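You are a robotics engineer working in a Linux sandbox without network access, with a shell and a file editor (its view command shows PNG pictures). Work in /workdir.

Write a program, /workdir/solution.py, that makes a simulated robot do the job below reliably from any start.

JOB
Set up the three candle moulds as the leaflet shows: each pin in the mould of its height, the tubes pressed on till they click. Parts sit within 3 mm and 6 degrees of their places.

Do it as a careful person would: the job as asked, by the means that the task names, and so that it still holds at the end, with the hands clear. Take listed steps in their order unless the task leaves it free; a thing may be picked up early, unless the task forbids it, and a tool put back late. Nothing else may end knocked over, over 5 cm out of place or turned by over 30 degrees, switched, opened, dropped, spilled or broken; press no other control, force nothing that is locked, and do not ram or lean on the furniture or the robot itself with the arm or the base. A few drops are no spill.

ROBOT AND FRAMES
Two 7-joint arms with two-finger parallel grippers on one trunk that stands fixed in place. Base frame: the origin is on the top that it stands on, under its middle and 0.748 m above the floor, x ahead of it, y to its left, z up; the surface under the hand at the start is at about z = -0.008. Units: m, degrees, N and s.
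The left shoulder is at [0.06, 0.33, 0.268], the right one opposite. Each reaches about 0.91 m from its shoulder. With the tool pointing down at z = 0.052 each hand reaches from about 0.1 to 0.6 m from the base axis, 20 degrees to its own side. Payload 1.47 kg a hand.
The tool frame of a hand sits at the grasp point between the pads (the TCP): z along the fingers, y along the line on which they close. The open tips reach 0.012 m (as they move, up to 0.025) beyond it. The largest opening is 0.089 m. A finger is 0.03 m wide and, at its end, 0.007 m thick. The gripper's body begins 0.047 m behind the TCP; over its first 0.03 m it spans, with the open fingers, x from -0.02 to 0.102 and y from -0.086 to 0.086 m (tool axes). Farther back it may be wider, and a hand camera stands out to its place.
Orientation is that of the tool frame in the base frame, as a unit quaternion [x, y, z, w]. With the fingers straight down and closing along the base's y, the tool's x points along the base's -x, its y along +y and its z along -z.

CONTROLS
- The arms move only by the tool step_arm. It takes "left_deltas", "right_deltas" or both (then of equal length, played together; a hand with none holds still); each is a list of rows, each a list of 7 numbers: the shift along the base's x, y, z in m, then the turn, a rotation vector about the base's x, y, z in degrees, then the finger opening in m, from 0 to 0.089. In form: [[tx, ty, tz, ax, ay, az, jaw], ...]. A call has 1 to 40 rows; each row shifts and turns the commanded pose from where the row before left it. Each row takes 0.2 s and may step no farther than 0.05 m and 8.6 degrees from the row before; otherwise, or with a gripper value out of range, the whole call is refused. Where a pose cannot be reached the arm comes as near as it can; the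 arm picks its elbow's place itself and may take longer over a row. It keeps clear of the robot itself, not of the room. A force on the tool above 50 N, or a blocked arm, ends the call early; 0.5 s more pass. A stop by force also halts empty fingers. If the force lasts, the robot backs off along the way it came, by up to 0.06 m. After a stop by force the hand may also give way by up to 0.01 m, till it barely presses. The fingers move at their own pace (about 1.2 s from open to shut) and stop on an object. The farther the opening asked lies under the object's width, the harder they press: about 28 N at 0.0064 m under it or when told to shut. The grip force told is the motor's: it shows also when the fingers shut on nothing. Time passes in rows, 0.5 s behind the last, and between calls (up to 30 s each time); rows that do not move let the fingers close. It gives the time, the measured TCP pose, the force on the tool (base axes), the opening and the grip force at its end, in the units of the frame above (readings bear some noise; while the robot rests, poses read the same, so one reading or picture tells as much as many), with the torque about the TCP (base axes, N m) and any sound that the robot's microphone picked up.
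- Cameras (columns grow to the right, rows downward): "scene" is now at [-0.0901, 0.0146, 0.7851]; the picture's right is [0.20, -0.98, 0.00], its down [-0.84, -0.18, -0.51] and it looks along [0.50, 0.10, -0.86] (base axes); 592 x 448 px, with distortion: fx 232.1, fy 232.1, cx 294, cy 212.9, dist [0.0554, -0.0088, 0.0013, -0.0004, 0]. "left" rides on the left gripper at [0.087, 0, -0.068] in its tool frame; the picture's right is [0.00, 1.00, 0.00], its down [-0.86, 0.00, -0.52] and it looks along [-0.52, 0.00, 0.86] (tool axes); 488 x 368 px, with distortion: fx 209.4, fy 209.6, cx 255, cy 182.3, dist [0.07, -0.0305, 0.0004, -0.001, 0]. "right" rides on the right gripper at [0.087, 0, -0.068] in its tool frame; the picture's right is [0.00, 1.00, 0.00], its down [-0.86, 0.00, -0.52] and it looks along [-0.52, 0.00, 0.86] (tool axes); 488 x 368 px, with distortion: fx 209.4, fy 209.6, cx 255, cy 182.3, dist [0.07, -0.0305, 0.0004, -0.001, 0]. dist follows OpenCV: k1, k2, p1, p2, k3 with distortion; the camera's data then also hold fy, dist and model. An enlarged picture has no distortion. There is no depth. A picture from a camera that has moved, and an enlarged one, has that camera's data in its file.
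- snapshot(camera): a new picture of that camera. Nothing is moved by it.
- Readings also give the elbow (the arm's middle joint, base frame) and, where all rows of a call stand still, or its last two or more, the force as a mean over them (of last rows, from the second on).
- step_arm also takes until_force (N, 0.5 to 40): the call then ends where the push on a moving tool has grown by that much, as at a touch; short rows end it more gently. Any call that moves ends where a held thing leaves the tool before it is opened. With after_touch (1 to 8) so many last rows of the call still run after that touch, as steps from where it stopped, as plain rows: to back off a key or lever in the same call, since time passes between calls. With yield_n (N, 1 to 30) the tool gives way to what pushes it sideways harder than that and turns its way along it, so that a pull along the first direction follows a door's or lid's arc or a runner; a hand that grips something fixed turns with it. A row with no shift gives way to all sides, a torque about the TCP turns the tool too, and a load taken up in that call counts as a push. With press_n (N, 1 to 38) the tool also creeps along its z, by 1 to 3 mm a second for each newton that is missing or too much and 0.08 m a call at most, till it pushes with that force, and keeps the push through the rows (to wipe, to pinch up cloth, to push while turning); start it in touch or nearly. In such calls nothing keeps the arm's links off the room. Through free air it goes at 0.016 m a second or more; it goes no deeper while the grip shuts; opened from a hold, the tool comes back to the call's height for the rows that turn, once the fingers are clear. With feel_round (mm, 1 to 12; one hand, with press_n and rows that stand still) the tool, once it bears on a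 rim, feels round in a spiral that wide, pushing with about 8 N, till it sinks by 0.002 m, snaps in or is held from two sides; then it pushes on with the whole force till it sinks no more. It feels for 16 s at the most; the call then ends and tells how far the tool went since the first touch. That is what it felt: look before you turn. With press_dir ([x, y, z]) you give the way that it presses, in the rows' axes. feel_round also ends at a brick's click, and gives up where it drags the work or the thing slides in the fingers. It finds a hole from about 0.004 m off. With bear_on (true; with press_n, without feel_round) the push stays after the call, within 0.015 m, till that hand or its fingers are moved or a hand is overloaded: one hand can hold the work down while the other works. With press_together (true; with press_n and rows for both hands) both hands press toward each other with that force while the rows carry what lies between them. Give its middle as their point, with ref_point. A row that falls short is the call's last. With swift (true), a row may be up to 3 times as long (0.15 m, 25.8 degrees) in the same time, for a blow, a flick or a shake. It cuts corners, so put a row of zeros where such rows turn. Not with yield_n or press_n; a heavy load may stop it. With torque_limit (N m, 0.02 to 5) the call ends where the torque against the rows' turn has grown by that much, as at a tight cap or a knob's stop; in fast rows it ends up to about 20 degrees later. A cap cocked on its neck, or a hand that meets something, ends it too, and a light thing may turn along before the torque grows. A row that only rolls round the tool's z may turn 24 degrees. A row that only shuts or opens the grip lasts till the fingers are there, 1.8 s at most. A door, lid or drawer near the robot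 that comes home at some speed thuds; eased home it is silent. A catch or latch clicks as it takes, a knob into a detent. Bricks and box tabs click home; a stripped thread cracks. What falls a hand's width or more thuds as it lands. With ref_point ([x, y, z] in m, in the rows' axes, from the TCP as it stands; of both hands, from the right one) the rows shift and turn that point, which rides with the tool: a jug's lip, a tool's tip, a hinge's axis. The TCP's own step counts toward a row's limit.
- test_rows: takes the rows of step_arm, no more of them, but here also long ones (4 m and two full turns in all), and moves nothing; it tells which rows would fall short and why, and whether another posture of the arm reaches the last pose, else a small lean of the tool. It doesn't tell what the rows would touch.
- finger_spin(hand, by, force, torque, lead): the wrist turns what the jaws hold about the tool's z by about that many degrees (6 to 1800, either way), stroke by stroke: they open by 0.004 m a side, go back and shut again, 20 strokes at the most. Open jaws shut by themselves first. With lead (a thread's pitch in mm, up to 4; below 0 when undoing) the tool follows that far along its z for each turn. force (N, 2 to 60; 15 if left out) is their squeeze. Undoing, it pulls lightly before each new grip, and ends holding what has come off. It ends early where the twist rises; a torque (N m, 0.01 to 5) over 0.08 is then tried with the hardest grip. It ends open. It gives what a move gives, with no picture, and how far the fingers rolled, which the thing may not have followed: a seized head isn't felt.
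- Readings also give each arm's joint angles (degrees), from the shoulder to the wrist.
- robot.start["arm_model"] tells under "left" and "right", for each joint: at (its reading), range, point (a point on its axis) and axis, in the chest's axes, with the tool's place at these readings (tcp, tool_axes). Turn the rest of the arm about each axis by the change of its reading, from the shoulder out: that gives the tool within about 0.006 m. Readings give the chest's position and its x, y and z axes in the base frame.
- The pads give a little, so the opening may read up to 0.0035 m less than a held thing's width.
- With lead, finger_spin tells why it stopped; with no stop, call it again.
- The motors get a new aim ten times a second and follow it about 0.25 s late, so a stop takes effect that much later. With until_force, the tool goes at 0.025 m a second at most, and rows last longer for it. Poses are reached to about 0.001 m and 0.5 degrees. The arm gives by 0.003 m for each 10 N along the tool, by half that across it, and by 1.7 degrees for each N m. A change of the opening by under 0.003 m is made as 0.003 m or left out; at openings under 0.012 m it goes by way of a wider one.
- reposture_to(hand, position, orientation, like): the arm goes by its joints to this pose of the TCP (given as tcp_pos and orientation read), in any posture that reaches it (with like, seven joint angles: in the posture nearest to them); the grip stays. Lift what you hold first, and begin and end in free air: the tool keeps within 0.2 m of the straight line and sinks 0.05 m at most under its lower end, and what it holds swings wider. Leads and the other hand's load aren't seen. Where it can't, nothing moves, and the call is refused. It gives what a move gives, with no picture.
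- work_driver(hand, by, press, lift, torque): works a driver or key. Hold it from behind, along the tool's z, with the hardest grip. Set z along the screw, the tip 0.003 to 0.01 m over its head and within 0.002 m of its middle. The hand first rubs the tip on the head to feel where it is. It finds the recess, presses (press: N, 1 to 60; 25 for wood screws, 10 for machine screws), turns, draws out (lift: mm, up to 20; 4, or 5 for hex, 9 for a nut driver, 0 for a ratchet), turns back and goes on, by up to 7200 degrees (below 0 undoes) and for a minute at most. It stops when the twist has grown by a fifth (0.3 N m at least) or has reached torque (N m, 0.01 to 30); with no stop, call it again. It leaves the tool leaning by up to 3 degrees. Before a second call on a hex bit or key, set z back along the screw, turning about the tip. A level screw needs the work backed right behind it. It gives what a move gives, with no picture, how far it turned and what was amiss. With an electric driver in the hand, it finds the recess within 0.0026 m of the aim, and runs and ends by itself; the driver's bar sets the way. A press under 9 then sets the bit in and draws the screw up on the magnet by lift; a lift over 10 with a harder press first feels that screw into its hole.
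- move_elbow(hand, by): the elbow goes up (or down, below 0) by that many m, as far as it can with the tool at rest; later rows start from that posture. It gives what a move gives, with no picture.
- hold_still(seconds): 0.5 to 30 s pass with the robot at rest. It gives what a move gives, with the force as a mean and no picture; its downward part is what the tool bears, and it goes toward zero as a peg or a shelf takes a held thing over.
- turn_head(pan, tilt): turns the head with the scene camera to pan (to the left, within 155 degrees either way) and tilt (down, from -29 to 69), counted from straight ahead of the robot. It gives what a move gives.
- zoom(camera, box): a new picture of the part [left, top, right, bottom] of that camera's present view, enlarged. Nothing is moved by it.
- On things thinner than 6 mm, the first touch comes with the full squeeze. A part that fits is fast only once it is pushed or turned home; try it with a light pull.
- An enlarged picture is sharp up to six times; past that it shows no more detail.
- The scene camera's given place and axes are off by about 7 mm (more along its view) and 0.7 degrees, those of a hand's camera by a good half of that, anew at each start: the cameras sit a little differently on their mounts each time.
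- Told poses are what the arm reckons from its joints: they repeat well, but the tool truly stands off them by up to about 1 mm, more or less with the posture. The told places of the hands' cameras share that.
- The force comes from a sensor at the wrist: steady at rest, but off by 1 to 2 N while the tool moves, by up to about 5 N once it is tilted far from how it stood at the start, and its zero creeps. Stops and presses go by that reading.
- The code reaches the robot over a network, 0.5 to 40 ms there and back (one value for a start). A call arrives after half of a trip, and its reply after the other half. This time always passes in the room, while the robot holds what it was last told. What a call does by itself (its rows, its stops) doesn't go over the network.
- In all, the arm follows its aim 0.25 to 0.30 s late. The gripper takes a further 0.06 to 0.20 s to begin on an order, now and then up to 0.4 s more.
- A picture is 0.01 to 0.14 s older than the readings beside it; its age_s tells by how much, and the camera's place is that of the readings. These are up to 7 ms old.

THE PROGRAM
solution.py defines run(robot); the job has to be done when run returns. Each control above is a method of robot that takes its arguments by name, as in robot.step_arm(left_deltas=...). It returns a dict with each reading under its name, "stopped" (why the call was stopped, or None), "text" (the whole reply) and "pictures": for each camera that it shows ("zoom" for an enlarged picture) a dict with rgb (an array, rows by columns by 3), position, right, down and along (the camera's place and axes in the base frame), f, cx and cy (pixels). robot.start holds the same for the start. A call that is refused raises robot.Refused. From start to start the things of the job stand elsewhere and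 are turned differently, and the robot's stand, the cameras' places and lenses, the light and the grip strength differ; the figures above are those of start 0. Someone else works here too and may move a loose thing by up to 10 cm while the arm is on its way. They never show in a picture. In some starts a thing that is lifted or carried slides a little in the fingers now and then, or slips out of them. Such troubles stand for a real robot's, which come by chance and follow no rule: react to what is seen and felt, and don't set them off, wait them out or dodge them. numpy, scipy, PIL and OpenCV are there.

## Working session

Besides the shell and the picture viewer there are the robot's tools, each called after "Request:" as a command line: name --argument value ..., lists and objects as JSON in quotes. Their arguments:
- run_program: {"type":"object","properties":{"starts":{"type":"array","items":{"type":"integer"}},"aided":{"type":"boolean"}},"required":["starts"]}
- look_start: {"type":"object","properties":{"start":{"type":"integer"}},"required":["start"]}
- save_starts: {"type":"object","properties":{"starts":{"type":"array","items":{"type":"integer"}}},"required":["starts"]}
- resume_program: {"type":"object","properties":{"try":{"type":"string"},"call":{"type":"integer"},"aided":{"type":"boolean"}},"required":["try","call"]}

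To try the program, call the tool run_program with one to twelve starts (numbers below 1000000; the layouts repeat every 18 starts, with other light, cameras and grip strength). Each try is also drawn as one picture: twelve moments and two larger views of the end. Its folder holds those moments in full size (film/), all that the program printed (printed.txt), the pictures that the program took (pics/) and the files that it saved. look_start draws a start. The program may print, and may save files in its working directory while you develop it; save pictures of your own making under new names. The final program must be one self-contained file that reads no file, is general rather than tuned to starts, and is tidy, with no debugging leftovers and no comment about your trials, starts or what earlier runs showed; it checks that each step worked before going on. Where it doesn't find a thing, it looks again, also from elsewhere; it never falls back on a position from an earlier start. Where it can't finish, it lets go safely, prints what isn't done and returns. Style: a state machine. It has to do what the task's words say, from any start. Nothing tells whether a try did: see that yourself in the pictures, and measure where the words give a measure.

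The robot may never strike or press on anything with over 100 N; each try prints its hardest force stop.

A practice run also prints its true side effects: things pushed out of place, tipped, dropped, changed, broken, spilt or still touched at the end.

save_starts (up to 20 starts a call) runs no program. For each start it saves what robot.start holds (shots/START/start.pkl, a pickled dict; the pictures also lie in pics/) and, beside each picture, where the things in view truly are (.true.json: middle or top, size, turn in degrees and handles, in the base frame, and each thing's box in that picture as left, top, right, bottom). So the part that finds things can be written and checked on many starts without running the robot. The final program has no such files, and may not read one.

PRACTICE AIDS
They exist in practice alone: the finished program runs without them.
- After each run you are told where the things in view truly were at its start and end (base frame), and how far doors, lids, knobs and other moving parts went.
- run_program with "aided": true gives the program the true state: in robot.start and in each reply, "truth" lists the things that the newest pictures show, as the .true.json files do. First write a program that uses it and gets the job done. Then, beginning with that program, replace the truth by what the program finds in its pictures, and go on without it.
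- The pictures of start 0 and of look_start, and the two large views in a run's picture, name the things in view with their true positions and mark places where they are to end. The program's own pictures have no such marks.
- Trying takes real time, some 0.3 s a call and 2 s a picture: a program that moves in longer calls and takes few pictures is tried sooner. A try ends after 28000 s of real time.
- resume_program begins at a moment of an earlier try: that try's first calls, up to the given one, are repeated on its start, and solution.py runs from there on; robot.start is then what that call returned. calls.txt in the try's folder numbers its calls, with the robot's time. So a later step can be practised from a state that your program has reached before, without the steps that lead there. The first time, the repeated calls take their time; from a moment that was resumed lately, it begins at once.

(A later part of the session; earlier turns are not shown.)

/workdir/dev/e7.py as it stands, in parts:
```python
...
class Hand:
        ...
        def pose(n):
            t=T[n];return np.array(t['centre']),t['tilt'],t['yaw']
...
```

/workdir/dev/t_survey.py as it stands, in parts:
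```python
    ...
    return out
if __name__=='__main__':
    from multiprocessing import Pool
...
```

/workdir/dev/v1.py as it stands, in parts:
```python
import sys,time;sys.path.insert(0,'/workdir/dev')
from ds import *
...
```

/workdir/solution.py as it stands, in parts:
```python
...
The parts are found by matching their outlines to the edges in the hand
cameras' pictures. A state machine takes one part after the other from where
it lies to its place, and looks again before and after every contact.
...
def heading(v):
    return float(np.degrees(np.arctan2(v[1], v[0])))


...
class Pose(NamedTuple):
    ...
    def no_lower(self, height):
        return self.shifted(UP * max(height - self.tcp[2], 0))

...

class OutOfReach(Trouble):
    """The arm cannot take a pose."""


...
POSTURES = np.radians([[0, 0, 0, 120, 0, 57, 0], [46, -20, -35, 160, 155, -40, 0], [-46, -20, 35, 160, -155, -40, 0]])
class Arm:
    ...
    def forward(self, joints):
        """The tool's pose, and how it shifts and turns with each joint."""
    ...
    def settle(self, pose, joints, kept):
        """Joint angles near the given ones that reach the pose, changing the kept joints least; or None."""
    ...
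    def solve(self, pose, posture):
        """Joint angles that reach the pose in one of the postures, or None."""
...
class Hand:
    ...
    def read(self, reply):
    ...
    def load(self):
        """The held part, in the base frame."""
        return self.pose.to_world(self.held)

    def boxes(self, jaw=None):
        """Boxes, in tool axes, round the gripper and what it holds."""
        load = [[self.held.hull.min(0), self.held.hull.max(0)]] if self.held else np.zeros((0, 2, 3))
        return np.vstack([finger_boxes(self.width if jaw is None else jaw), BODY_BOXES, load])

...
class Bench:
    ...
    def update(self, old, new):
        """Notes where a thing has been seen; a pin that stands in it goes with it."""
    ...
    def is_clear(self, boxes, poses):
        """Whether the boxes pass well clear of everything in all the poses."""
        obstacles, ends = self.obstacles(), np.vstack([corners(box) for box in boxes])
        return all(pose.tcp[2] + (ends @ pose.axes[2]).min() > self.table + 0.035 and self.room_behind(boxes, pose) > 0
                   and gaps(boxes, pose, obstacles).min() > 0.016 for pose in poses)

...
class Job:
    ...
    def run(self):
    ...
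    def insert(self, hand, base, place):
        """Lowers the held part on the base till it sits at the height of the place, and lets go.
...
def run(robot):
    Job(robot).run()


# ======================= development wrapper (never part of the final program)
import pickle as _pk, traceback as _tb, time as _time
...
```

```bash
cd /workdir && sed -n '205,470p' runs/015_start54/log.txt | sed 's/row [0-9]* ([a-z]* hand): the force on the tool changed by as much as.*/TOUCH/' | cut -c1-170
```

```text
== PICK ('pin', 0) t 220.6 cpu 32
    grasp cost 0.84 spare 20
  #136 222.8 l repo [281.4 354.3 171.7] yaw 45 [ -7 -52   0 166   0  65  39] F [0.0, 0.0, -0.3] w 70.5/0  
  #137 224.0 l step [281.5 354.3 171.8] yaw 45  F [0.0, 0.0, -0.2] w 60.5/0  
  #138 zoom l {'2.20 times; it has an f, cx and cy of its own': ''}
    sight small stand [281.4 352.5   0.4] tilt 0.0 sc 0.47 moved [-0.1 -1.9 -0. ]
    sight small stand [287.  421.8   1. ] tilt 0.0 sc 0.52 moved [-0.1  1.5 -0.3]
    grasp cost 0.84 spare 20
  #139 225.8 l step [280.5 352.7 105.6] yaw 45  F [-0.1, 0.2, 0.1] w 60.5/0  
  #140 zoom l {'2.89 times; it has an f, cx and cy of its own': ''}
    sight small stand [281.4 352.2   0.5] tilt 0.0 sc 0.48 moved [ 0.1 -0.2  0.1]
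  #141 227.3 l step [281.3 352.7 105.7] yaw 45  F [0.0, 0.2, 0.1] w 23.2/0  
  #142 230.5 l step? [281.3 351.6  61.3] yaw 45  F [0.0, 0.2, 0.0] w 23.2/0  
  #143 231.8 l step [281.3 351.6  61.3] yaw 45  F [-0.1, 0.1, 0.0] w 3.5/25  
  #144 233.2 l step [282.  352.   91.5] yaw 45  F [-0.2, 0.2, -0.2] w 3.5/25  
== MOUNT ('pin', 0) t 233.2 cpu 32
  #145 234.1 l step [281.3 352.  116.1] yaw 45  F [-0.2, 0.1, -0.4] w 3.5/25  
  #146 236.3 l repo [428.4 141.3 122.8] yaw 75 [ 24  -2   3 138   0  44 102] F [-0.3, 0.2, -0.4] w 3.5/26  
  #147 zoom l {'2.10 times; it has an f, cx and cy of its own': ''}
    load small pin [428.6 141.5  86.2] tilt 0.4 sc 0.48 err [-0.4 -2.5 -2.8] ttilt 2 in tool [-0.  -0.  68.8] [0.4 0. ]
    sight small plug [428.3 141.2  14.4] tilt 1.1 sc 0.47 err [0.3 0.2 1.4] ttilt 1 moved [0.2 0.1 0.1]
  #148 238.2 l step? [427.9 140.6 101. ] yaw 75  F [0.0, 0.3, -0.1] w 3.5/26  
  #149 zoom l {'2.14 times; it has an f, cx and cy of its own': ''}
    load small pin [427.9 141.2  64.1] tilt 0.5 sc 0.44 err [-0.1 -1.8 -2.9] ttilt 2 in tool [-0.2 -0.1 69. ] [0.8 0.1]
    sight small plug [428.3 141.6  14.8] tilt 1.2 sc 0.48 err [0.3 0.6 1.8] ttilt 1 moved [-0.   0.5  0.4]
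  #150 240.4 l step? [428.1 140.8  89.1] yaw 75  F [-0.3, -0.1, -0.2] w 3.5/26 TOUCH
  #151 241.3 l step [427.7 139.5  88.1] yaw 75  F [-0.8, -0.3, 3.5] w 3.5/25  
  #152 242.3 l step [427.7 140.2  83.9] yaw 75  F [0.2, -1.6, 0.4] w 3.5/25  
  #153 243.3 l step [427.6 139.9  80.6] yaw 75  F [0.2, 1.3, -0.5] w 3.5/25  
  #154 244.2 l step [427.9 140.2  78. ] yaw 75  F [-0.2, -0.7, 0.2] w 3.5/26  
  #155 245.2 l step [428.1 139.5  75.3] yaw 75  F [-0.3, 0.0, 1.7] w 3.5/25  
  #156 246.2 l step [428.1 139.3  75.3] yaw 75  F [-1.0, 1.6, 8.4] w 3.5/25  
  #157 247.0 l step [428.  139.5  75.3] yaw 75  F [0.1, 0.3, 0.5] w 3.5/26  
    seated -2.4 high
  #158 248.1 l step [428.  139.5  75.3] yaw 75  F [-0.2, 0.2, -0.1] w 18.7/0  
  #159 249.3 l step [426.9 138.8 120.9] yaw 75  F [-0.1, 0.3, -0.4] w 18.7/0  
== VERIFY ('pin', 0) t 249.3 cpu 33
  #160 250.9 l step [427.1 138.8 120.8] yaw 75  F [-0.2, 0.4, -0.4] w 70.5/0  
  #161 252.1 l step [429.2 139.9 120.9] yaw 75  F [-0.2, 0.2, 0.0] w 70.5/0  
  #162 zoom l {'2.68 times; it has an f, cx and cy of its own': ''}
  #163 253.8 l step [428.6 139.7 219.6] yaw 75  F [-0.4, 0.3, -0.1] w 70.5/0  
  #164 258.8 l repo [428.3 139.9 220.7] yaw 145 [-12  27  56  95 156 -70  14] F [0.0, 0.1, -0.1] w 70.5/0  
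  #165 260.1 l step [427.7 139.9 119.7] yaw 144  F [-0.1, 0.4, -0.2] w 70.5/0  
  #166 zoom l {'2.67 times; it has an f, cx and cy of its own': ''}
    pins [np.float64(0.74), np.float64(0.01), np.float64(-0.0)] small pin [429.1 143.   40.8] tilt 4.5 sc 0.74 err [ 0.1 -0.  -1.2] ttilt 4
== PICK ('pin', 1) t 260.1 cpu 33
    grasp cost 0.84 spare 20
  #167 261.7 l step [427.9 140.5 171. ] yaw 144  F [0.0, 0.2, -0.1] w 70.5/0  
  #168 266.1 l repo [292.7 489.4 189. ] yaw 135 [-35 -36   0 156   1  61 100] F [-0.1, 0.1, -0.3] w 70.5/0  
  #169 267.0 l step [292.7 489.4 189. ] yaw 135  F [0.0, 0.1, -0.4] w 60.5/0  
  #170 zoom l {'2.31 times; it has an f, cx and cy of its own': ''}
    sight small stand [293.6 489.2   2.5] tilt 0.0 sc 0.44 moved [ 0.4  0.2 -0.1]
    sight small stand [288.2 420.3   0.9] tilt 0.0 sc 0.36 moved [ 1.1 -1.5 -0.1]
    grasp cost 0.83 spare 20
  #171 268.8 l step [293.7 488.6 122.5] yaw 135  F [0.1, 0.3, 0.1] w 60.5/0  
  #172 zoom l {'3.08 times; it has an f, cx and cy of its own': ''}
    sight small stand [294.  489.1   2.4] tilt 0.0 sc 0.58 moved [ 0.3 -0.1 -0.1]
    sight small stand [288.6 419.7   0.8] tilt 0.0 sc 0.60 moved [ 0.4 -0.6 -0.2]
  #173 270.5 l step [293.5 488.5 122.5] yaw 135  F [0.0, 0.2, -0.2] w 23.2/0  
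  #174 273.6 l step? [294.3 489.2  77.9] yaw 135  F [-0.1, 0.2, -0.2] w 23.2/0  
  #175 275.0 l step [294.3 489.3  77.8] yaw 135  F [-0.1, 0.2, -0.2] w 3.5/26  
  #176 276.4 l step [294.5 489.3 108.3] yaw 135  F [-0.2, 0.1, -0.3] w 3.5/26  
== MOUNT ('pin', 1) t 276.4 cpu 34
PRINT Setback in MOUNT: the left hand has no clear way to [0.3 0.2 0.1].
== LET_GO ('pin', 1) t 276.4 cpu 34
  #177 278.2 l step [294.6 489.3 183.4] yaw 135  F [0.0, -0.2, -0.3] w 3.5/25  
  #178 279.6 l repo [281.5 352.  183.2] yaw 120 [ -7 -52   2 165   1  68 113] F [0.2, 0.2, -0.3] w 3.5/26  
  #179 280.7 l step [281.  352.6 121.6] yaw 120  F [-0.1, 0.2, -0.2] w 3.5/25  
  #180 zoom l {'2.10 times; it has an f, cx and cy of its own': ''}
    load medium pin [281.4 352.3  78. ] tilt 1.2 sc 0.67 err [ 0.4 -0.7 -1. ] ttilt 0 in tool [-0.7  0.2 83.1] [ 0.8 -0.1]
    sight small stand [282.9 352.4   0.4] tilt 0.0 sc 0.42 moved [ 1.5  0.2 -0.1]
  #181 282.6 l step? [283.  351.7  97.6] yaw 120  F [-0.2, 0.3, -0.4] w 3.5/26  
  #182 zoom l {'2.15 times; it has an f, cx and cy of its own': ''}
    load medium pin [283.3 351.2  53.7] tilt 1.6 sc 0.67 err [ 1.3 -0.8 -1.3] ttilt 1 in tool [-2.3  0.3 83.3] [ 2.  -0.1]
    sight small stand [283.4 352.3   0.4] tilt 0.0 sc 0.42 moved [ 0.5 -0.2 -0. ]
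  #183 285.7 l step? [284.7 351.3  77.7] yaw 120  F [0.0, 0.2, 0.1] w 3.5/25 TOUCH
  #184 286.6 l step [285.2 351.6  77.7] yaw 120  F [-2.7, 0.0, 7.8] w 3.5/25  
  #185 287.4 l step [284.4 352.1  77.5] yaw 120  F [-0.1, -0.4, 0.2] w 3.5/25  
    seated -14.3 high
  #186 288.6 l step [284.4 352.1  77.5] yaw 120  F [-0.1, 0.1, -0.2] w 18.7/0  
  #187 289.9 l step [285.2 351.2 122.5] yaw 120  F [0.1, 0.1, -0.1] w 18.7/0  
== PICK ('pin', 2) t 289.9 cpu 35
    grasp cost 0.82 spare 20
  #188 294.1 l repo [288.5 420.1 202. ] yaw -150 [ 50 -26 -54 136 156 -62  40] F [-0.1, 0.3, -0.5] w 18.7/0  
  #189 295.5 l step [288.7 419.9 202.2] yaw -150  F [-0.1, 0.2, -0.2] w 59.5/0  
  #190 zoom l {'2.42 times; it has an f, cx and cy of its own': ''}
    sight small stand [287.7 422.8   0.7] tilt 0.0 sc 0.54 moved [-0.9  3.  -0. ]
    sight small stand [282.2 354.3   0.4] tilt 0.0 sc 0.54 moved [-1.3  2.1  0. ]
    grasp cost 0.79 spare 20
  #191 297.3 l step [287.  422.6 136. ] yaw -150  F [0.2, 0.4, 0.1] w 59.5/0  
  #192 zoom l {'3.28 times; it has an f, cx and cy of its own': ''}
    sight small stand [288.4 423.1   0.8] tilt 0.0 sc 0.67 moved [0.7 0.3 0. ]
    sight small stand [282.8 354.2   0.6] tilt 0.0 sc 0.66 moved [ 0.7 -0.1  0.2]
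  #193 298.9 l step [287.  422.6 136.2] yaw -150  F [0.0, 0.1, -0.2] w 23.5/0  
  #194 302.1 l step? [289.3 423.   91.9] yaw -150  F [0.0, 0.2, -0.1] w 23.5/0  
  #195 303.5 l step [289.4 423.1  91.9] yaw -150  F [0.1, 0.1, -0.1] w 4.0/25  
  #196 304.9 l step [289.3 423.1 122.1] yaw -150  F [-0.1, 0.0, -0.4] w 4.0/26  
== MOUNT ('pin', 2) t 304.9 cpu 36
  #197 305.8 l step [288.9 423.1 147.5] yaw -150  F [0.2, 0.1, -0.5] w 4.0/25  
  #198 REFUSED reposture_to [0.252, 0.17, 0.152] [  40.  -41.    0.  165.   -0.   57. -110.] it found no way there; nothing moved
  #199 306.7 l step [289.  422.9 172.2] yaw -150  F [0.2, 0.0, -0.4] w 4.0/25  
  #200 REFUSED reposture_to [0.252, 0.17, 0.172] [  40.  -43.    0.  162.   -0.   61. -110.] it found no way there; nothing moved
  #201 307.6 l step [288.4 423.2 197. ] yaw -150  F [0.0, 0.1, -0.3] w 4.0/25  
  #202 REFUSED reposture_to [0.252, 0.17, 0.197] [  40.  -45.    0.  159.   -0.   66. -110.] it found no way there; nothing moved
  #203 308.5 l step [288.5 423.3 221.8] yaw -150  F [-0.1, 0.1, -0.3] w 4.0/26  
  #204 REFUSED reposture_to [0.252, 0.17, 0.222] [  40.  -46.    0.  155.   -0.   71. -110.] it found no way there; nothing moved
  #205 309.4 l step [288.9 423.3 247.2] yaw -150  F [0.0, 0.2, -0.4] w 4.0/25  
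  #206 REFUSED reposture_to [0.252, 0.17, 0.247] [  40.  -47.    0.  152.   -0.   75. -110.] it found no way there; nothing moved
  #207 310.2 l step [288.7 423.6 271.7] yaw -150  F [-0.1, 0.1, -0.4] w 4.0/25  
  #208 REFUSED reposture_to [0.252, 0.17, 0.272] [  40.  -47.    0.  148.   -0.   79. -110.] it found no way there; nothing moved
  #209 311.1 l step [288.9 423.3 297.8] yaw -150  F [0.0, 0.1, -0.3] w 4.0/25  
  #210 REFUSED reposture_to [0.252, 0.17, 0.297] [  40.  -46.    0.  143.   -0.   83. -110.] it found no way there; nothing moved
  #211 312.0 l step [288.7 423.5 321.7] yaw -150  F [0.0, 0.1, -0.3] w 4.0/26  
  #212 REFUSED reposture_to [0.252, 0.17, 0.322] [  40.  -46.    0.  139.   -0.   87. -110.] it found no way there; nothing moved
  #213 312.9 l step [288.7 423.6 347.2] yaw -150  F [0.0, 0.1, -0.2] w 4.0/25  
  #214 REFUSED reposture_to [0.252, 0.17, 0.347] [  40.  -44.    0.  134.   -0.   90. -110.] it found no way there; nothing moved
  #215 315.0 l repo [251.8 169.6 151.6] yaw -150 [115 -20 -63 139 158 -52  98] F [0.0, 0.2, -0.2] w 4.0/26  
  #216 zoom l {'2.11 times; it has an f, cx and cy of its own': ''}
    load large pin [250.8 169.7 100.2] tilt 0.7 sc 0.34 err [ 2.8  2.7 -1.8] ttilt 3 in tool [ 0.7  0.8 98.1] [ 0.1 -0.4]
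    sight large plug [251.1 171.1  13.7] tilt 3.3 sc 0.51 err [0.1 1.1 0.7] ttilt 0 moved [-0.3  0.8  0.2]
  #217 316.9 l step? [251.4 171.8 129.5] yaw -150  F [0.0, 0.1, 0.0] w 4.0/26  
  #218 zoom l {'2.16 times; it has an f, cx and cy of its own': ''}
    load large pin [250.6 170.9  78.1] tilt 0.6 sc 0.47 err [ 2.6  1.9 -1.9] ttilt 3 in tool [ 0.8  0.2 98.1] [ 0.1 -0.1]
    sight large plug [251.  171.1  14.2] tilt 5.3 sc 0.49 err [-0.   1.1  1.2] ttilt 0 moved [-0.1  0.   0.5]
  #219 319.9 l step? [251.8 171.1 107. ] yaw -150  F [0.2, 0.2, -0.3] w 3.5/26 TOUCH
  #220 320.9 l step [251.7 170.3 106. ] yaw -150  F [0.0, 1.1, 5.5] w 3.5/25  
  #221 321.9 l step [251.9 170.4 105.5] yaw -150  F [-0.5, 0.3, 7.7] w 3.5/25  
  #222 322.6 l step [251.3 170.3 105.5] yaw -150  F [-0.3, 0.4, 0.1] w 3.5/25  
    seated -1.3 high
  #223 323.8 l step [251.3 170.3 105.5] yaw -150  F [-0.1, 0.0, -0.1] w 18.7/0  
  #224 325.2 l step [252.1 170.5 150.7] yaw -150  F [-0.1, 0.1, -0.3] w 18.7/0  
== VERIFY ('pin', 2) t 325.2 cpu 37
  #225 326.7 l step [252.2 170.5 150.6] yaw -150  F [0.0, 0.0, -0.1] w 70.5/0  
  #226 328.0 l step [250.6 170.3 150.8] yaw -150  F [0.1, 0.0, -0.2] w 70.5/0  
  #227 zoom l {'2.44 times; it has an f, cx and cy of its own': ''}
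  #228 332.0 l repo [250.5 170.4 150.4] yaw -80 [ 40 -42   0 165   0  56 -40] F [0.1, -0.1, 0.1] w 70.5/0  
  #229 zoom l {'2.43 times; it has an f, cx and cy of its own': ''}
    pins [np.float64(-0.12), np.float64(-0.08), np.float64(0.79)] large pin [248.5 168.9  55.3] tilt 4.6 sc 0.79 err [-0.5  0.9 -0.7] ttilt 4
== PICK ('pin', 1) t 332.0 cpu 37
    grasp cost 0.77 spare 20
  #230 334.1 l repo [282.6 354.6 187.4] yaw -75 [ -6 -52  -1 164   0  68 -81] F [0.0, 0.2, -0.4] w 70.5/0  
  #231 335.3 l step [282.7 354.5 187.5] yaw -75  F [0.1, 0.0, -0.1] w 60.5/0  
  #232 zoom l {'2.32 times; it has an f, cx and cy of its own': ''}
    sight small stand [281.7 355.3   0.7] tilt 0.0 sc 0.65 moved [-1.2  1.   0.1]
    grasp cost 0.77 spare 20
  #233 337.1 l step [281.7 355.3 123. ] yaw -75  F [-0.1, -0.1, 0.0] w 60.5/0  
  #234 zoom l {'3.10 times; it has an f, cx and cy of its own': ''}
    sight small stand [281.6 355.6   0.6] tilt 0.0 sc 0.67 moved [-0.   0.3 -0. ]
  #235 338.5 l step [281.7 355.3 123.1] yaw -75  F [-0.1, -0.1, 0.1] w 23.2/0  
  #236 341.7 l step? [281.1 355.5  77.3] yaw -75  F [0.0, -0.1, -0.1] w 23.2/0  
  #237 343.3 l step [281.1 355.5  77.2] yaw -75  F [0.1, 0.0, -0.1] w 4.0/25  
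  #238 344.4 l step [281.3 355.6 108. ] yaw -75  F [0.1, 0.1, 0.0] w 4.0/25  
== MOUNT ('pin', 1) t 344.4 cpu 38
  #239 345.4 l step [281.1 355.7 132.6] yaw -75  F [0.1, -0.3, -0.3] w 4.0/26  
  #240 346.9 l repo [339.9 155.3 137.9] yaw -75 [ 32 -20   0 153   0  47 -43] F [-0.1, 0.1, -0.2] w 4.0/26  
  #241 zoom l {'2.10 times; it has an f, cx and cy of its own': ''}
    load medium pin [339.7 155.8  94.5] tilt 0.5 sc 0.53 err [-1.3  4.8 -1.5] ttilt 5 in tool [-1.1  0.4 82.8] [ 0.6 -0.3]
    sight medium plug [339.5 154.8  14.7] tilt 1.9 sc 0.60 err [-0.5 -0.2 -0.3] ttilt 0 moved [-0.7 -0.8  0.2]
  #242 348.8 l step? [339.2 155.2 115. ] yaw -75  F [0.1, 0.0, -0.1] w 4.0/25  
  #243 zoom l {'2.15 times; it has an f, cx and cy of its own': ''}
    load medium pin [339.  155.4  71.6] tilt 0.4 sc 0.52 err [-1.   5.4 -1.4] ttilt 5 in tool [-1.4  0.3 82.8] [ 0.8 -0.3]
    sight medium plug [339.8 154.6  15. ] tilt 1.7 sc 0.57 err [-0.2 -0.4  0. ] ttilt 0 moved [ 0.2 -0.2  0.3]
  #244 350.7 l step? [339.2 154.6 105.8] yaw -75  F [0.2, 0.0, -0.2] w 4.0/25 TOUCH
  #245 351.7 l step [339.3 154.9 102.9] yaw -75  F [0.1, 0.2, 0.0] w 4.0/25  
  #246 352.7 l step [339.6 154.8 100.2] yaw -75  F [0.0, 0.3, 0.0] w 4.0/25  
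  #247 353.6 l step [340.3 154.5  99.2] yaw -75  F [-1.0, 0.9, 4.9] w 4.0/25  
  #248 354.6 l step [340.2 154.5  98.8] yaw -75  F [-1.2, 0.9, 7.6] w 3.5/26  
  #249 355.4 l step [340.1 154.5  98.8] yaw -75  F [-0.2, 0.0, 0.4] w 3.5/26  
    seated 7.3 high
  #250 356.4 l step [340.9 154.3 115.5] yaw -75  F [0.1, -0.1, -0.3] w 3.5/25  
  #251 zoom l {'2.16 times; it has an f, cx and cy of its own': ''}
    load medium pin [341.  154.7  72.1] tilt 0.1 sc 0.40 err [-1.   3.7 -0.9] ttilt 8 in tool [-1.6  0.4 82.8] [ 0.9 -0.4]
    sight medium plug [339.9 155.1  15. ] tilt 3.3 sc 0.56 err [-0.1  0.1  1. ] ttilt 2 moved [ 0.1  0.5 -0. ]
  #252 359.1 l step? [340.  155.   96.9] yaw -75  F [0.5, -0.6, -0.3] w 3.5/25 TOUCH
  #253 360.1 l step [340.1 154.9  96.7] yaw -75  F [0.1, 0.9, 4.0] w 3.5/25  
  #254 361.1 l step [340.5 155.   95.2] yaw -75  F [-0.6, -0.2, 5.8] w 3.5/25  
  #255 361.8 l step [339.8 155.4  95.4] yaw -75  F [1.1, -1.3, 0.0] w 3.5/25  
    seated 3.7 high
  #256 363.0 l step [340.  155.4  96. ] yaw -75  F [0.3, 0.0, -0.1] w 18.7/0  
  #257 364.4 l step [339.  155.7 140.6] yaw -75  F [0.4, 0.0, -0.3] w 18.7/0  
== VERIFY ('pin', 1) t 364.4 cpu 38
  #258 366.0 l step [339.1 155.7 140.5] yaw -75  F [0.3, 0.0, -0.3] w 69.3/0  
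  #259 367.2 l step [340.9 155.5 140.6] yaw -75  F [0.1, 0.0, -0.2] w 69.3/0  
  #260 zoom l {'2.54 times; it has an f, cx and cy of its own': ''}
  #261 369.5 l repo [340.4 155.3 141.1] yaw -145 [  33  -20   -1  152   -1   48 -113] F [0.2, 0.1, 0.0] w 69.3/0  
  #262 zoom l {'2.55 times; it has an f, cx and cy of its own': ''}
    pins [np.float64(0.05), np.float64(0.43), np.float64(0.0)] medium pin [343.2 154.7  48.1] tilt 3.9 sc 0.43 err [0.2 0.7 0.1] ttilt 6
== PICK ('tube', 0) t 369.5 cpu 39
    grasp cost 1.30 spare 16
  #263 374.2 l repo [269.7 540.  300.5] yaw 90 [-44 -36  -1 137   0  79  45] F [0.4, 0.0, -0.2] w 69.3/0  
  #264 378.7 r repo [ 432.2 -325.5  135.7] yaw 177 [-44  24  57 114 155 -55  28] F [0.0, 0.0, -0.1] w 88.7/0  
  #265 380.1 r step [ 432.2 -325.5  135.7] yaw 177  F [0.0, 0.0, -0.1] w 60.0/0  
  #266 zoom r {'1.99 times; it has an f, cx and cy of its own': ''}
    sight small tube [ 451.3 -326.7    6.6] tilt 91.1 sc 0.70 err [ 0.3 -0.7 -1.4] ttilt 90 moved [ 0.  -0.2  0.9]
    grasp cost 1.26 spare 16
  #267 381.8 r step [ 431.5 -325.4   71.4] yaw 177  F [0.1, 0.1, -0.1] w 60.0/0  
  #268 zoom r {'2.56 times; it has an f, cx and cy of its own': ''}
    sight small tube [ 451.5 -326.1    7.2] tilt 89.9 sc 0.77 err [ 0.5 -0.1 -0.8] ttilt 90 moved [0.1 0.6 0.6]
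  #269 382.9 r step [ 431.4 -325.6   71.4] yaw 178  F [-0.1, -0.1, -0.1] w 48.8/0  
  #270 385.9 r step? [ 432.6 -325.6   28.1] yaw 177  F [0.0, 0.0, -0.1] w 48.8/0  
  #271 387.2 r step [ 432.6 -325.6   28.4] yaw 177  F [-0.1, 0.1, 0.2] w 32.8/28  
  #272 388.4 r step [ 432.5 -325.8   58.5] yaw 178  F [-0.1, 0.0, -0.6] w 32.8/28  
== HAND_OVER ('tube', 0) t 388.4 cpu 40
  #273 zoom r {'2.14 times; it has an f, cx and cy of its own': ''}
    load small tube [ 451.3 -326.1   37.6] tilt 90.0 sc 0.79 err [ 0.3 -0.1 -0.4] ttilt 90 in tool [-43.1   0.7  20.9] [57.3 -0.2]
  #274 390.1 l step [269.9 539.8 300.2] yaw 90  F [0.3, 0.0, -0.3] w 53.2/0  
PRINT Setback in HAND_OVER: the hands cannot meet.
== LET_GO ('tube', 0) t 390.1 cpu 40
  #275 391.7 r step [ 432.9 -326.    78.6] yaw 180  F [0.1, 0.0, -0.4] w 32.8/28  
  #276 395.3 r step? [ 432.7 -326.8   28.4] yaw 180  F [-0.3, -0.4, 0.5] w 32.8/27 TOUCH
  #277 396.5 r step [ 432.7 -326.7   28.4] yaw 180  F [0.0, -0.2, -0.2] w 48.8/0  
  #278 397.5 r step [ 432.8 -326.1   78.7] yaw 180  F [0.0, 0.1, -0.5] w 48.8/0  
== PICK ('tube', 1) t 397.5 cpu 41
    grasp cost 1.25 spare 16
  #279 400.4 r step [ 432.6 -325.8  253.7] yaw 180  F [0.1, 0.4, -0.4] w 48.8/0  
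  #280 404.9 r repo [422.6 -97.4 253.7] yaw -180 [  29   -8    3  122    1   67 -148] F [0.0, 0.1, -0.1] w 48.8/0  
  #281 406.1 r step [421.8 -97.3 171.1] yaw 180  F [0.1, 0.1, 0.1] w 48.8/0  
  #282 407.3 r step [421.6 -97.3 170.8] yaw 180  F [0.1, 0.0, -0.2] w 60.0/0  
  #283 zoom r {'2.02 times; it has an f, cx and cy of its own': ''}
    sight medium tube [422.7 -97.3  26.1] tilt 0.2 sc 0.61 err [ 0.7 -0.3 -0.9] ttilt 0 moved [ 0.4 -0.1  0.4]
    grasp cost 1.25 spare 16
  #284 409.3 r step [423.1 -96.8 107.2] yaw -180  F [0.1, 0.1, -0.1] w 60.0/0  
  #285 zoom r {'2.60 times; it has an f, cx and cy of its own': ''}
    sight medium tube [422.6 -97.3  26.8] tilt 0.1 sc 0.79 err [ 0.6 -0.3 -0.2] ttilt 0 moved [-0.2 -0.   0.7]
  #286 410.4 r step [423.  -96.8 106.9] yaw -180  F [0.1, 0.0, -0.2] w 54.8/0  
  #287 413.5 r step? [422.7 -97.5  62.4] yaw -180  F [-0.1, -0.1, -0.2] w 54.8/0  
  #288 414.9 r step [422.7 -97.5  62.5] yaw -180  F [-0.2, 0.0, 0.3] w 38.7/28  
  #289 416.3 r step [422.6 -97.9  93.1] yaw -180  F [0.0, 0.1, -0.8] w 38.7/28  
== MOUNT ('tube', 1) t 416.3 cpu 42
  #290 417.3 r step [422.2 -97.5 117.7] yaw -180  F [0.3, 0.0, -0.6] w 38.7/28  
  #291 419.8 r repo [339.9 155.9 184.5] yaw 120 [ 59  19   1  99  -1  62 -60] F [0.0, -0.1, -0.8] w 38.7/28  
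  #292 zoom r {'2.01 times; it has an f, cx and cy of its own': ''}
    load medium tube [340.1 155.8 149.1] tilt 0.2 sc 0.80 err [ 1.1 -0.2 -0.9] ttilt 0 in tool [ 0.1  0.1 66.9] [-0.3 -0.1]
    sight medium plug [340.6 155.4  14.8] tilt 3.3 sc 0.60 err [ 0.6 -0.6  2.8] ttilt 2 moved [ 0.7  0.3 -0.2]
  #293 424.3 r step? [340.7 155.5 100. ] yaw 120  F [-0.1, 0.1, -0.5] w 38.7/28  
  #294 zoom r {'2.15 times; it has an f, cx and cy of its own': ''}
    load medium tube [340.8 155.6  64.4] tilt 0.1 sc 0.82 err [ 0.8 -0.4 -0.6] ttilt 0 in tool [ 0.1  0.1 67.1] [-0.1 -0. ]
    sight medium plug NOT SEEN moved 
  #295 425.6 r step [340.9 155.5 184.7] yaw 120  F [-0.1, 0.0, -0.9] w 38.7/28  
  #296 429.2 r repo [414.4  91.9 322.4] yaw -40 [44 15  1 83 12 83 83] F [0.2, 0.6, -0.6] w 38.7/28  
  #297 zoom r {'1.60 times; it has an f, cx and cy of its own': ''}
    plate small plate [340.5 154.6   1.4] tilt 0.0 sc 0.62 err [ 0.5 -1.4  2.4] ttilt 0 yaw 171.0 scale 0.973 table -8.3 [(0.975, [-0.008, 0.007], 171.0)]
  #298 431.0 r repo [340.8 155.  185.3] yaw -30 [59 19  1 99  0 61 90] F [0.1, 0.0, -0.7] w 38.7/28  
  #299 zoom r {'2.00 times; it has an f, cx and cy of its own': ''}
    load medium tube [340.6 155.1 149.9] tilt 0.1 sc 0.79 err [ 0.6  0.1 -0.1] ttilt 0 in tool [-0.1  0.1 66.9] [-0.  0.]
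    sight medium plug [339.6 155.3  13.8] tilt 0.8 sc 0.66 err [-0.4 -0.7  1.8] ttilt 2 moved [-1.7  1.  -1. ]
  #300 435.5 r step? [339.4 155.1  97.8] yaw -30  F [-0.1, 0.1, -0.6] w 38.7/28  
  #301 zoom r {'2.16 times; it has an f, cx and cy of its own': ''}
    load medium tube [339.1 155.1  62.7] tilt 0.3 sc 0.81 err [ 0.1  0.1 -0.3] ttilt 0 in tool [-0.1  0.2 66.6] [ 0.  -0.1]
    sight medium plug NOT SEEN moved 
  #302 436.8 r step [339.1 154.6 184.9] yaw -30  F [-0.1, 0.0, -0.7] w 38.7/27  
PRINT Setback in MOUNT: the medium plug is not in its place.
== LET_GO ('tube', 1) t 436.8 cpu 43
  #303 442.3 r repo [422.2 -97.6 108. ] yaw 180 [  29    3    4  135    0   42 -147] F [-0.2, 0.3, -0.8] w 38.7/28  
  #304 445.6 r step? [422.2 -97.1  62.5] yaw 180  F [-0.4, -0.5, 0.6] w 38.7/27 TOUCH
  #305 446.8 r step [422.2 -97.1  62.4] yaw 180  F [0.1, -0.1, -0.2] w 54.8/0  
  #306 447.8 r step [422.8 -97.7 112.8] yaw 180  F [0.2, -0.1, -0.4] w 54.8/0  
== FIND ('plug', 1) t 447.8 cpu 43
  #307 449.1 l step [269.9 539.8 300.1] yaw 90  F [0.4, 0.2, -0.2] w 88.7/0  
  #308 453.7 r repo [ 270.  -539.5  300.2] yaw -90 [-46 -36   1 137   0  79  45] F [-0.2, 0.1, -0.4] w 54.8/0  
  #309 455.6 l repo [378.7 245.4 322.7] yaw 68 [ 11 -27  -3 127  10  83  74] F [0.1, 0.0, -0.2] w 88.7/0  
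  #310 zoom l {'1.60 times; it has an f, cx and cy of its own': ''}
  #311 458.0 l repo [422.  101.2 322.6] yaw -32 [28  0  4 99  0 92  0] F [0.4, -0.1, -0.8] w 88.7/0  
  #312 zoom l {'1.60 times; it has an f, cx and cy of its own': ''}
  #313 460.4 l repo [272.3  83.1 322.8] yaw -132 [ 52 -28   5 128 -10  83 -75] F [0.2, -0.1, -0.6] w 88.7/0  
  #314 zoom l {'1.60 times; it has an f, cx and cy of its own': ''}
```

```bash
cd /workdir && sed -n '470,513p;583,648p' runs/015_start54/log.txt | sed 's/row [0-9]* ([a-z]* hand): the force on the tool changed by as much as.*/TOUCH/' | grep -v "zoom . {'[0-9.]* times; it has an f, cx and cy of its own': ''}" | cut -c1-170; tail -3 runs/015_start54/log.txt; ls runs/015_start54 runs/015_start54/pics | head -30
```

```text
    found ('plug', 1) medium plug [340.1 156.4  11.7] tilt 6.5 sc 0.43 err [ 0.1  0.4 -0.3] ttilt 2
== PICK ('plug', 1) t 460.4 cpu 46
    grasp cost 1.41 spare 16
  #315 464.9 l repo [340.4 156.6 145.8] yaw -135 [  32  -21    0  152    0   49 -103] F [-0.1, 0.1, -0.5] w 88.7/0  
  #316 466.3 l step [340.5 156.5 145.8] yaw -135  F [0.1, 0.1, -0.3] w 60.0/0  
    sight medium plug [340.3 155.8  11.9] tilt 3.8 sc 0.58 err [ 0.3 -0.2 -0.1] ttilt 2 moved [ 0.2 -0.6  0.2]
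    grasp cost 1.38 spare 16
  #318 468.3 l step [340.  155.7  81.9] yaw -135  F [0.2, 0.0, -0.1] w 60.0/0  
    sight medium plug [341.  155.6  13. ] tilt 1.9 sc 0.66 err [ 1.  -0.4  1. ] ttilt 2 moved [ 0.6 -0.2  1.1]
  #320 469.6 l step [339.8 155.7  82. ] yaw -135  F [0.1, -0.1, -0.2] w 50.0/0  
  #321 473.0 l step? [341.5 155.4  41. ] yaw -135  F [-0.3, 0.3, 0.5] w 50.0/0 TOUCH
  #322 473.8 l step [341.4 155.5  43. ] yaw -135  F [0.0, 0.0, -0.2] w 50.0/0  
  #323 475.5 l step [340.8 155.6  43.5] yaw -135  F [-0.3, 0.5, 0.9] w 32.0/26  
  #324 476.4 l step [341.  154.9  48.2] yaw -135  F [0.4, -0.6, 1.7] w 24.5/0 row 3 (left hand): the force on the tool passed its limit at 50  
  #325 478.5 l hold [340.1 155.7  47.2] yaw -135  F [0.3, 0.1, 0.2] w 27.5/0  
PRINT Setback in PICK: the medium plug slipped out of the left hand.
== LET_GO ('plug', 1) t 478.5 cpu 47
== FIND ('plug', 1) t 478.5 cpu 47
  #326 480.4 l step [339.9 155.8  47.1] yaw -135  F [0.0, 0.1, -0.2] w 88.7/0  
  #327 481.3 l step [340.1 155.4  71.7] yaw -135  F [0.2, -0.1, -0.2] w 88.7/0  
  #328 485.6 l repo [378.7 246.4 322.9] yaw 68 [ 10 -27  -3 127  10  83  74] F [0.3, -0.1, -0.2] w 88.7/0  
  #330 487.9 l repo [423.3 101.5 322.9] yaw -32 [28  0  4 99  0 92  0] F [0.2, 0.0, -0.2] w 88.7/0  
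  #332 490.3 l repo [272.6  83.1 323.2] yaw -132 [ 51 -28   5 128  -9  83 -75] F [0.1, 0.1, 0.2] w 88.7/0  
    found ('plug', 1) medium plug [340.9 159.9   6.4] tilt 174.7 sc 0.41 err [ 0.9  4.9 -5.6] ttilt 2
== PICK ('plug', 1) t 490.3 cpu 51
    grasp cost 1.27 spare 16
  #334 495.1 l repo [340.7 159.6 140.1] yaw -135 [  31  -20    0  153    0   48 -104] F [0.1, 0.0, -0.1] w 88.7/0  
  #335 496.2 l step [340.7 159.6 140. ] yaw -135  F [0.0, 0.0, -0.2] w 60.7/0  
    sight medium plug [338.6 152.3   6.2] tilt 174.9 sc 0.73 err [-1.4 -2.7 -5.8] ttilt 2 moved [-2.3 -7.6 -0.2]
    grasp cost 1.29 spare 16
  #337 499.0 l repo [338.6 152.4  74.8] yaw -60 [ 30 -10   3 156   1  33 -28] F [-0.1, 0.2, 0.0] w 60.7/0  
    sight medium plug [341.7 152.8   6.4] tilt 177.8 sc 0.69 err [ 1.7 -2.2 -5.6] ttilt 2 moved [3.1 0.5 0.2]
  #339 502.1 l step? [342.1 152.7  41.1] yaw -60  F [0.0, 0.1, 0.9] w 60.7/0 TOUCH
  #340 502.8 l step [341.6 152.8  44. ] yaw -60  F [0.1, 0.0, -0.2] w 60.7/0  
  #341 503.8 l step [341.4 153.1  90.3] yaw -60  F [0.0, 0.2, 0.0] w 60.7/0  
PRINT Setback in PICK: the fingers did not get round the medium plug.
== PICK ('tube', 2) t 551.8 cpu 59
    grasp cost 1.24 spare 16
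  #378 554.5 l repo [269.9 540.  299.9] yaw 90 [-45 -36   0 137   0  79  45] F [-0.1, 0.2, -0.4] w 60.7/0  
  #379 558.2 r repo [ 390.2 -202.7  141.9] yaw 125 [  18  -15    3  148    1   47 -104] F [0.0, 0.0, -0.6] w 54.8/0  
  #380 559.4 r step [ 390.2 -202.8  141.9] yaw 124  F [0.0, -0.2, -0.7] w 60.7/0  
    sight large tube [ 411.6 -217.7   16.8] tilt 90.5 sc 0.62 err [ 0.6 -0.7 -1.2] ttilt 90 moved [7.8 4.4 0.4]
    sight small cap [ 331.3 -256.9    1.6] tilt 1.1 sc 0.62 err [ 0.3 -0.9 -1.4] ttilt 0 spinerr -0.0 moved [-0.1 -0.5  0.6]
    sight small tube [ 451.7 -328.7    7.6] tilt 90.8 sc 0.65 err [ 0.7  0.3 -0.4] ttilt 90 moved [ 0.2 -2.5  0.1]
    grasp cost 1.25 spare 16
  #382 561.3 r step [ 398.1 -198.    76.4] yaw 125  F [-0.4, 0.2, -0.7] w 60.7/0  
    sight large tube [ 411.3 -217.5   17.5] tilt 90.2 sc 0.76 err [ 0.3 -0.5 -0.5] ttilt 90 moved [-0.3  0.1  0.7]
  #384 564.4 r step? [ 398.4 -197.7   32.6] yaw 124  F [-0.1, 0.0, -0.3] w 60.7/0  
  #385 566.4 r step [ 398.4 -198.1   32.8] yaw 124  F [0.1, 0.1, -0.5] w 44.7/27  
  #386 567.7 r step [ 397.9 -198.2   62.5] yaw 124  F [-0.1, 0.1, -1.3] w 44.7/27  
== HAND_OVER ('tube', 2) t 567.7 cpu 60
    load large tube [ 411.3 -217.4   47.6] tilt 90.1 sc 0.79 err [ 0.3 -0.4 -0.4] ttilt 90 in tool [15.3 -0.1 14.9] [-57.3   0.2]
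  #388 569.1 l step [270.  540.  299.9] yaw 90  F [0.1, 0.2, -0.5] w 64.8/0  
  #389 570.3 r step [ 397.8 -198.3  113.1] yaw 124  F [0.1, 0.1, -1.1] w 44.5/27  
  #390 574.9 r repo [329.5  -5.3 141.5] yaw -90 [ 47 -10  -6 153  82  31  60] F [1.4, 0.3, 0.2] w 44.5/27  
  #391 577.6 l repo [328.8 129.  256.1] yaw 0 [ 46 -46 -29 159  28  48   6] F [-0.1, -0.4, -0.4] w 64.8/0  
  #392 578.5 l step [329.6 101.2 225.8] yaw -0  F [-0.3, -0.5, -0.5] w 64.8/0  
  #393 579.6 r hold [329.8  -5.6 141.5] yaw -90  F [1.4, 0.4, 0.4] w 44.5/27  
    load large tube [329.9  22.1 147.7] tilt 46.7 sc 0.74 err [-0.1  0.1  0.7] ttilt 47 in tool [14.8  0.  14. ] [-57.3  -0.1]
  #395 580.6 l step [331.1  78.7 200.8] yaw -0  F [0.0, -0.4, -0.3] w 64.8/0  
  #396 581.7 r hold [329.9  -5.7 141.6] yaw -90  F [1.3, 0.2, 0.2] w 44.5/27  
    load large tube [329.8  22.  147.6] tilt 46.8 sc 0.73 err [-0.2 -0.   0.6] ttilt 47 in tool [15.   0.1 14.1] [-57.3  -0. ]
  #398 584.4 l step? [329.9  52.7 176.6] yaw -0  F [-0.2, -0.4, -0.3] w 64.8/0  
  #399 586.2 l step [330.   53.1 176.5] yaw -0  F [-0.2, -0.3, -0.3] w 44.5/26  
  #400 587.4 r step [329.8  -5.7 141.6] yaw -90  F [1.4, 0.3, 0.9] w 60.5/0  
  #401 589.4 r step [330.8 -68.1 206.2] yaw -90  F [1.3, 0.3, 0.7] w 60.5/0  
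  #402 590.4 l hold [330.   53.  176.3] yaw -0  F [-0.1, -0.5, -0.3] w 44.5/27  
== MOUNT ('tube', 2) t 590.4 cpu 60
  #403 593.1 r repo [ 270.  -539.3  300.4] yaw -90 [-45 -36   0 137   0  79  45] F [-0.1, -0.1, -1.0] w 60.5/0  
  #404 595.3 l repo [252.8 168.8 213. ] yaw 15 [ 41 -46  -1 157   0  69  55] F [0.0, 0.1, -0.9] w 44.5/27  
    load large tube [252.4 168.5 170.2] tilt 0.4 sc 0.74 err [ 0.4 -0.5  0.2] ttilt 0 in tool [-0.2  0.2 81.6] [-0.4 -0.2]
    sight large plug [252.  171.   15.1] tilt 4.7 sc 0.53 err [1.  1.  2.1] ttilt 2 moved [0.4 0.9 0.9]
  #406 600.2 l step? [251.8 170.3 113.3] yaw 15  F [0.1, 0.2, -0.7] w 44.5/27  
    load large tube [251.5 170.   70.6] tilt 0.4 sc 0.73 err [ 0.5 -0.  -0.4] ttilt 1 in tool [ 0.1  0.5 81.5] [-0.2 -0.3]
    sight large plug NOT SEEN moved 
  #408 601.7 l step [251.4 170.8 213.6] yaw 15  F [0.0, 0.0, -1.1] w 44.5/27  
  #409 603.1 l repo [379.5 245.8 322.8] yaw 68 [ 11 -27  -3 127  10  83  74] F [-0.1, -0.1, -1.1] w 44.5/27  
    plate small plate [340.3 156.5   1.4] tilt 0.0 sc 0.68 err [0.3 1.5 2.4] ttilt 0 yaw 170.9 scale 0.973 table -8.3 [(0.975, [-0.008, 0.007], 171.0)]
  #411 605.0 l repo [251.5 171.1 212.9] yaw 45 [ 37 -46   2 157   2  69  83] F [0.1, 0.1, -0.8] w 44.5/27  
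    load large tube [251.3 170.6 169.9] tilt 0.2 sc 0.77 err [ 0.3 -0.4 -0.1] ttilt 0 in tool [-0.2  0.3 81.8] [-0.3 -0.1]
    sight large plug [251.2 171.5  15.8] tilt 4.0 sc 0.47 err [0.2 1.5 2.8] ttilt 2 moved [-0.6 -1.6  0.7]
  #413 609.9 l step? [252.3 171.2 115.6] yaw 45  F [-0.1, 0.0, -0.8] w 44.5/27  
    load large tube [251.6 170.7  72.4] tilt 0.3 sc 0.71 err [-0.4 -0.3 -0.6] ttilt 1 in tool [-0.3  0.3 82.1] [-0.2 -0.2]
    sight large plug NOT SEEN moved 
  #415 611.4 l step [251.6 172.  213.6] yaw 45  F [0.0, 0.0, -0.9] w 44.5/27  
PRINT Setback in MOUNT: the large plug is not in its place.
== LET_GO ('tube', 2) t 611.4 cpu 62
  #416 614.0 l repo [ 411.2 -217.4  123.8] yaw 60 [ 57  41   1  76  -1  63 118] F [0.1, 0.2, -0.8] w 44.5/27  
  #417 617.4 l step? [ 411.7 -217.1   77.9] yaw 60  F [-0.2, 0.5, 0.2] w 44.5/27 TOUCH
  #418 618.6 l step [ 411.7 -217.1   77.9] yaw 60  F [0.1, 0.2, -0.2] w 60.7/0  
  #419 619.7 l step [ 411.2 -216.9  128.5] yaw 60  F [0.0, 0.0, -0.1] w 60.7/0  
== FIND ('plug', 2) t 619.7 cpu 62
  #572 834.9 r repo [ 269.4 -540.   299.4] yaw -90 [-45 -36   0 137   0  79  45] F [0.0, -0.1, -0.4] w 69.5/0  
PRINT Not done: medium plug, large plug, medium pin, large pin, small tube, medium tube, large tube, small cap, medium cap, large cap.
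END plug0[0 0]z1t1 plug1[ 0 -1]z-2t6 plug2[ 0 -1]z-1t1 pin0[ 0 -2]z1t4 pin1[-4  2]z1t9 pin2[2 1]z-1t4 tube0[-94 464]z-21t90 tube1[-120  236]z-13t0 tube2[-218  356]z-13t0 cap0[ 34 407]z-54t0y-77 cap1[-39 333]z-68t0y-77 cap2[-112  258]z-83t0y-77
runs/015_start54:
calls.txt
film
film.png
log.txt
pics
printed.txt
rec.pkl
solution.py

runs/015_start54/pics:
000_left.json
000_left.png
000_right.json
000_right.png
000_scene.json
000_scene.png
007_zoom.json
007_zoom.png
010_zoom.json
010_zoom.png
013_zoom.json
013_zoom.png
015_zoom.json
015_zoom.png
024_zoom.json
024_zoom.png
026_zoom.json
026_zoom.png
029_zoom.json
```

```bash
cd /workdir && cat > dev/replay.py <<'EOF'
"""replay(run, upto, src=None): re-run the run's own program (or the current src) on its recorded replies; stops before call upto+1. Returns (globals, job, robot)."""
import pickle, glob, cv2, numpy as np, sys
np.set_printoptions(precision=1, suppress=True, linewidth=200)
class Stop(BaseException): pass
class Refused(Exception): pass
def unpack(r):
    r=dict(r);r['pictures']={c:dict(p,rgb=cv2.imdecode(p['rgb'],-1)) for c,p in r.get('pictures',{}).items()};return r
def folder(run): return sorted(glob.glob(f'/workdir/runs/*{run}'))[-1]
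class Bot:
    Refused=Refused
    def __init__(s,run,upto):
        d=pickle.load(open(folder(run)+'/rec.pkl','rb'));s.start=unpack(d['start']);s.calls=d['calls'];s.n=0;s.upto=upto
    def truth(s,n=None):
        T={}
        for r in [s.start]+[c[2] for c in s.calls[:n or s.n]]:
            t=None if isinstance(r,str) else r.get('truth')
            if t: T.update({x['name']:x for x in (t['things'] if isinstance(t,dict) else t)})
        return T
    def __getattr__(s,m):
        def call(**k):
            if s.n>=s.upto: raise Stop
            mm,kk,r=s.calls[s.n]
            if mm!=m: print('DIVERGED at',s.n+1,m,mm);raise Stop
            s.n+=1
            if isinstance(r,str): raise Refused(r)
            return unpack(r)
        return call
def source(run=None):
    return open(folder(run)+'/solution.py').read().split('# =======================')[0] if run else ''.join(open(f).read() for f in sorted(glob.glob('/workdir/src/*.py')))
def replay(run,upto,current=False,prepare=None):
    G={'__name__':'sol'};exec(source(None if current else run),G)
    if prepare: prepare(G)
    bot=Bot(run,upto);job=G['Job'](bot)
    try: job.run()
    except Stop:
        tb=sys.exc_info()[2];bot.frames={}
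        while tb: bot.frames[tb.tb_frame.f_code.co_name]=tb.tb_frame.f_locals;tb=tb.tb_next
    return G,job,bot
EOF
cat > /tmp/t.py <<'EOF'
import sys;sys.path.insert(0,'/workdir/dev')
from replay import *
def prep(G):
    f=G['Job'].cross
    def g(s,*a):
        try: return f(s,*a)
        except G['OutOfReach']:
            G['ARGS']=a;raise Stop
    G['Job'].cross=g
G,job,bot=replay('015_start54',177,prepare=prep)
globals().update({k:v for k,v in G.items() if k[0]!='_'})
hand,goal,later=ARGS;arm=hand.arm
print(bot.n,goal.tcp*1e3,heading(goal.axes[:,0]),np.degrees(hand.joints),np.degrees(arm.limits))
for p in POSTURES:
  print([None if j is None else np.degrees(j).round() for j in (arm.solve(goal,p),arm.solve(later,p))])
  for h in np.arange(.108,.3,.025):
    e=arm.settle(hand.pose.no_lower(h),hand.joints,np.zeros(7)),arm.solve(goal.no_lower(h),p)
    print(' ',h,[None if j is None else np.degrees(j).round() for j in e], None if any(x is None for x in e) else job.bench.is_clear(hand.boxes(), (arm.forward(joints)[0] for joints in np.linspace(*e, 28))))
EOF
time python3 /tmp/t.py
```

```text
176 [339.9 155.7 137.7] 135.0 [-35.1 -26.1   0.8 163.4   0.9  42.7  99.6] [[-169. -110. -169.    0. -169.  -89. -163.]
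 [ 169.  112.  169.  178.  169.  172.  163.]]
[None, None]
  0.108 [array([-35., -26.,   1., 163.,   1.,  43., 100.]), None] None
  0.133 [array([-35., -30.,   1., 161.,   1.,  49., 100.]), None] None
  0.15800000000000003 [array([-35., -33.,   1., 159.,   1.,  54., 100.]), None] None
  0.18300000000000002 [array([-35., -35.,   1., 156.,   1.,  59., 100.]), None] None
  0.20800000000000002 [array([-35., -37.,   1., 153.,   1.,  64., 100.]), None] None
  0.23300000000000004 [array([-35., -38.,   1., 149.,   1.,  69., 100.]), None] None
  0.25800000000000006 [array([-35., -39.,   1., 146.,   1.,  73., 100.]), None] None
  0.28300000000000003 [array([-35., -39.,   1., 142.,   1.,  77., 100.]), None] None
[array([-29.,  20.,  73., 124., 155., -52.,  13.]), array([-15.,  21.,  57., 126., 155., -44.,  13.])]
  0.108 [array([-35., -26.,   1., 163.,   1.,  43., 100.]), array([-29.,  20.,  73., 124., 155., -52.,  13.])] False
  0.133 [array([-35., -30.,   1., 161.,   1.,  49., 100.]), array([-29.,  20.,  73., 124., 155., -52.,  13.])] False
  0.15800000000000003 [array([-35., -33.,   1., 159.,   1.,  54., 100.]), array([-34.,  20.,  79., 122., 156., -56.,  13.])] False
  0.18300000000000002 [array([-35., -35.,   1., 156.,   1.,  59., 100.]), array([-32.,  12.,  72., 119., 166., -57.,   2.])] False
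  0.20800000000000002 [array([-35., -37.,   1., 153.,   1.,  64., 100.]), None] None
  0.23300000000000004 [array([-35., -38.,   1., 149.,   1.,  69., 100.]), array([135., -23., -85., 115., 155., -68.,  15.])] True
  0.25800000000000006 [array([-35., -39.,   1., 146.,   1.,  73., 100.]), array([133., -24., -82., 112., 155., -73.,  15.])] True
  0.28300000000000003 [array([-35., -39.,   1., 142.,   1.,  77., 100.]), array([133., -24., -80., 109., 155., -77.,  15.])] True
[array([  93.,   20.,  -73.,  124., -155.,  -52.,  -40.]), array([  79.,   21.,  -57.,  126., -155.,  -44.,  -39.])]
  0.108 [array([-35., -26.,   1., 163.,   1.,  43., 100.]), array([  93.,   20.,  -73.,  124., -155.,  -52.,  -40.])] False
  0.133 [array([-35., -30.,   1., 161.,   1.,  49., 100.]), array([  93.,   20.,  -73.,  124., -155.,  -52.,  -40.])] False
  0.15800000000000003 [array([-35., -33.,   1., 159.,   1.,  54., 100.]), array([  98.,   20.,  -78.,  122., -156.,  -56.,  -39.])] False
  0.18300000000000002 [array([-35., -35.,   1., 156.,   1.,  59., 100.]), array([  95.,   12.,  -71.,  119., -167.,  -57.,  -28.])] False
  0.20800000000000002 [array([-35., -37.,   1., 153.,   1.,  64., 100.]), None] None
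  0.23300000000000004 [array([-35., -38.,   1., 149.,   1.,  69., 100.]), array([ -71.,  -23.,   85.,  115., -155.,  -68.,  -41.])] True
  0.25800000000000006 [array([-35., -39.,   1., 146.,   1.,  73., 100.]), array([ -70.,  -24.,   82.,  112., -155.,  -73.,  -41.])] True
  0.28300000000000003 [array([-35., -39.,   1., 142.,   1.,  77., 100.]), array([ -69.,  -24.,   80.,  109., -155.,  -77.,  -41.])] True
real	0m34.996s
user	0m33.695s
sys	0m0.363s
```

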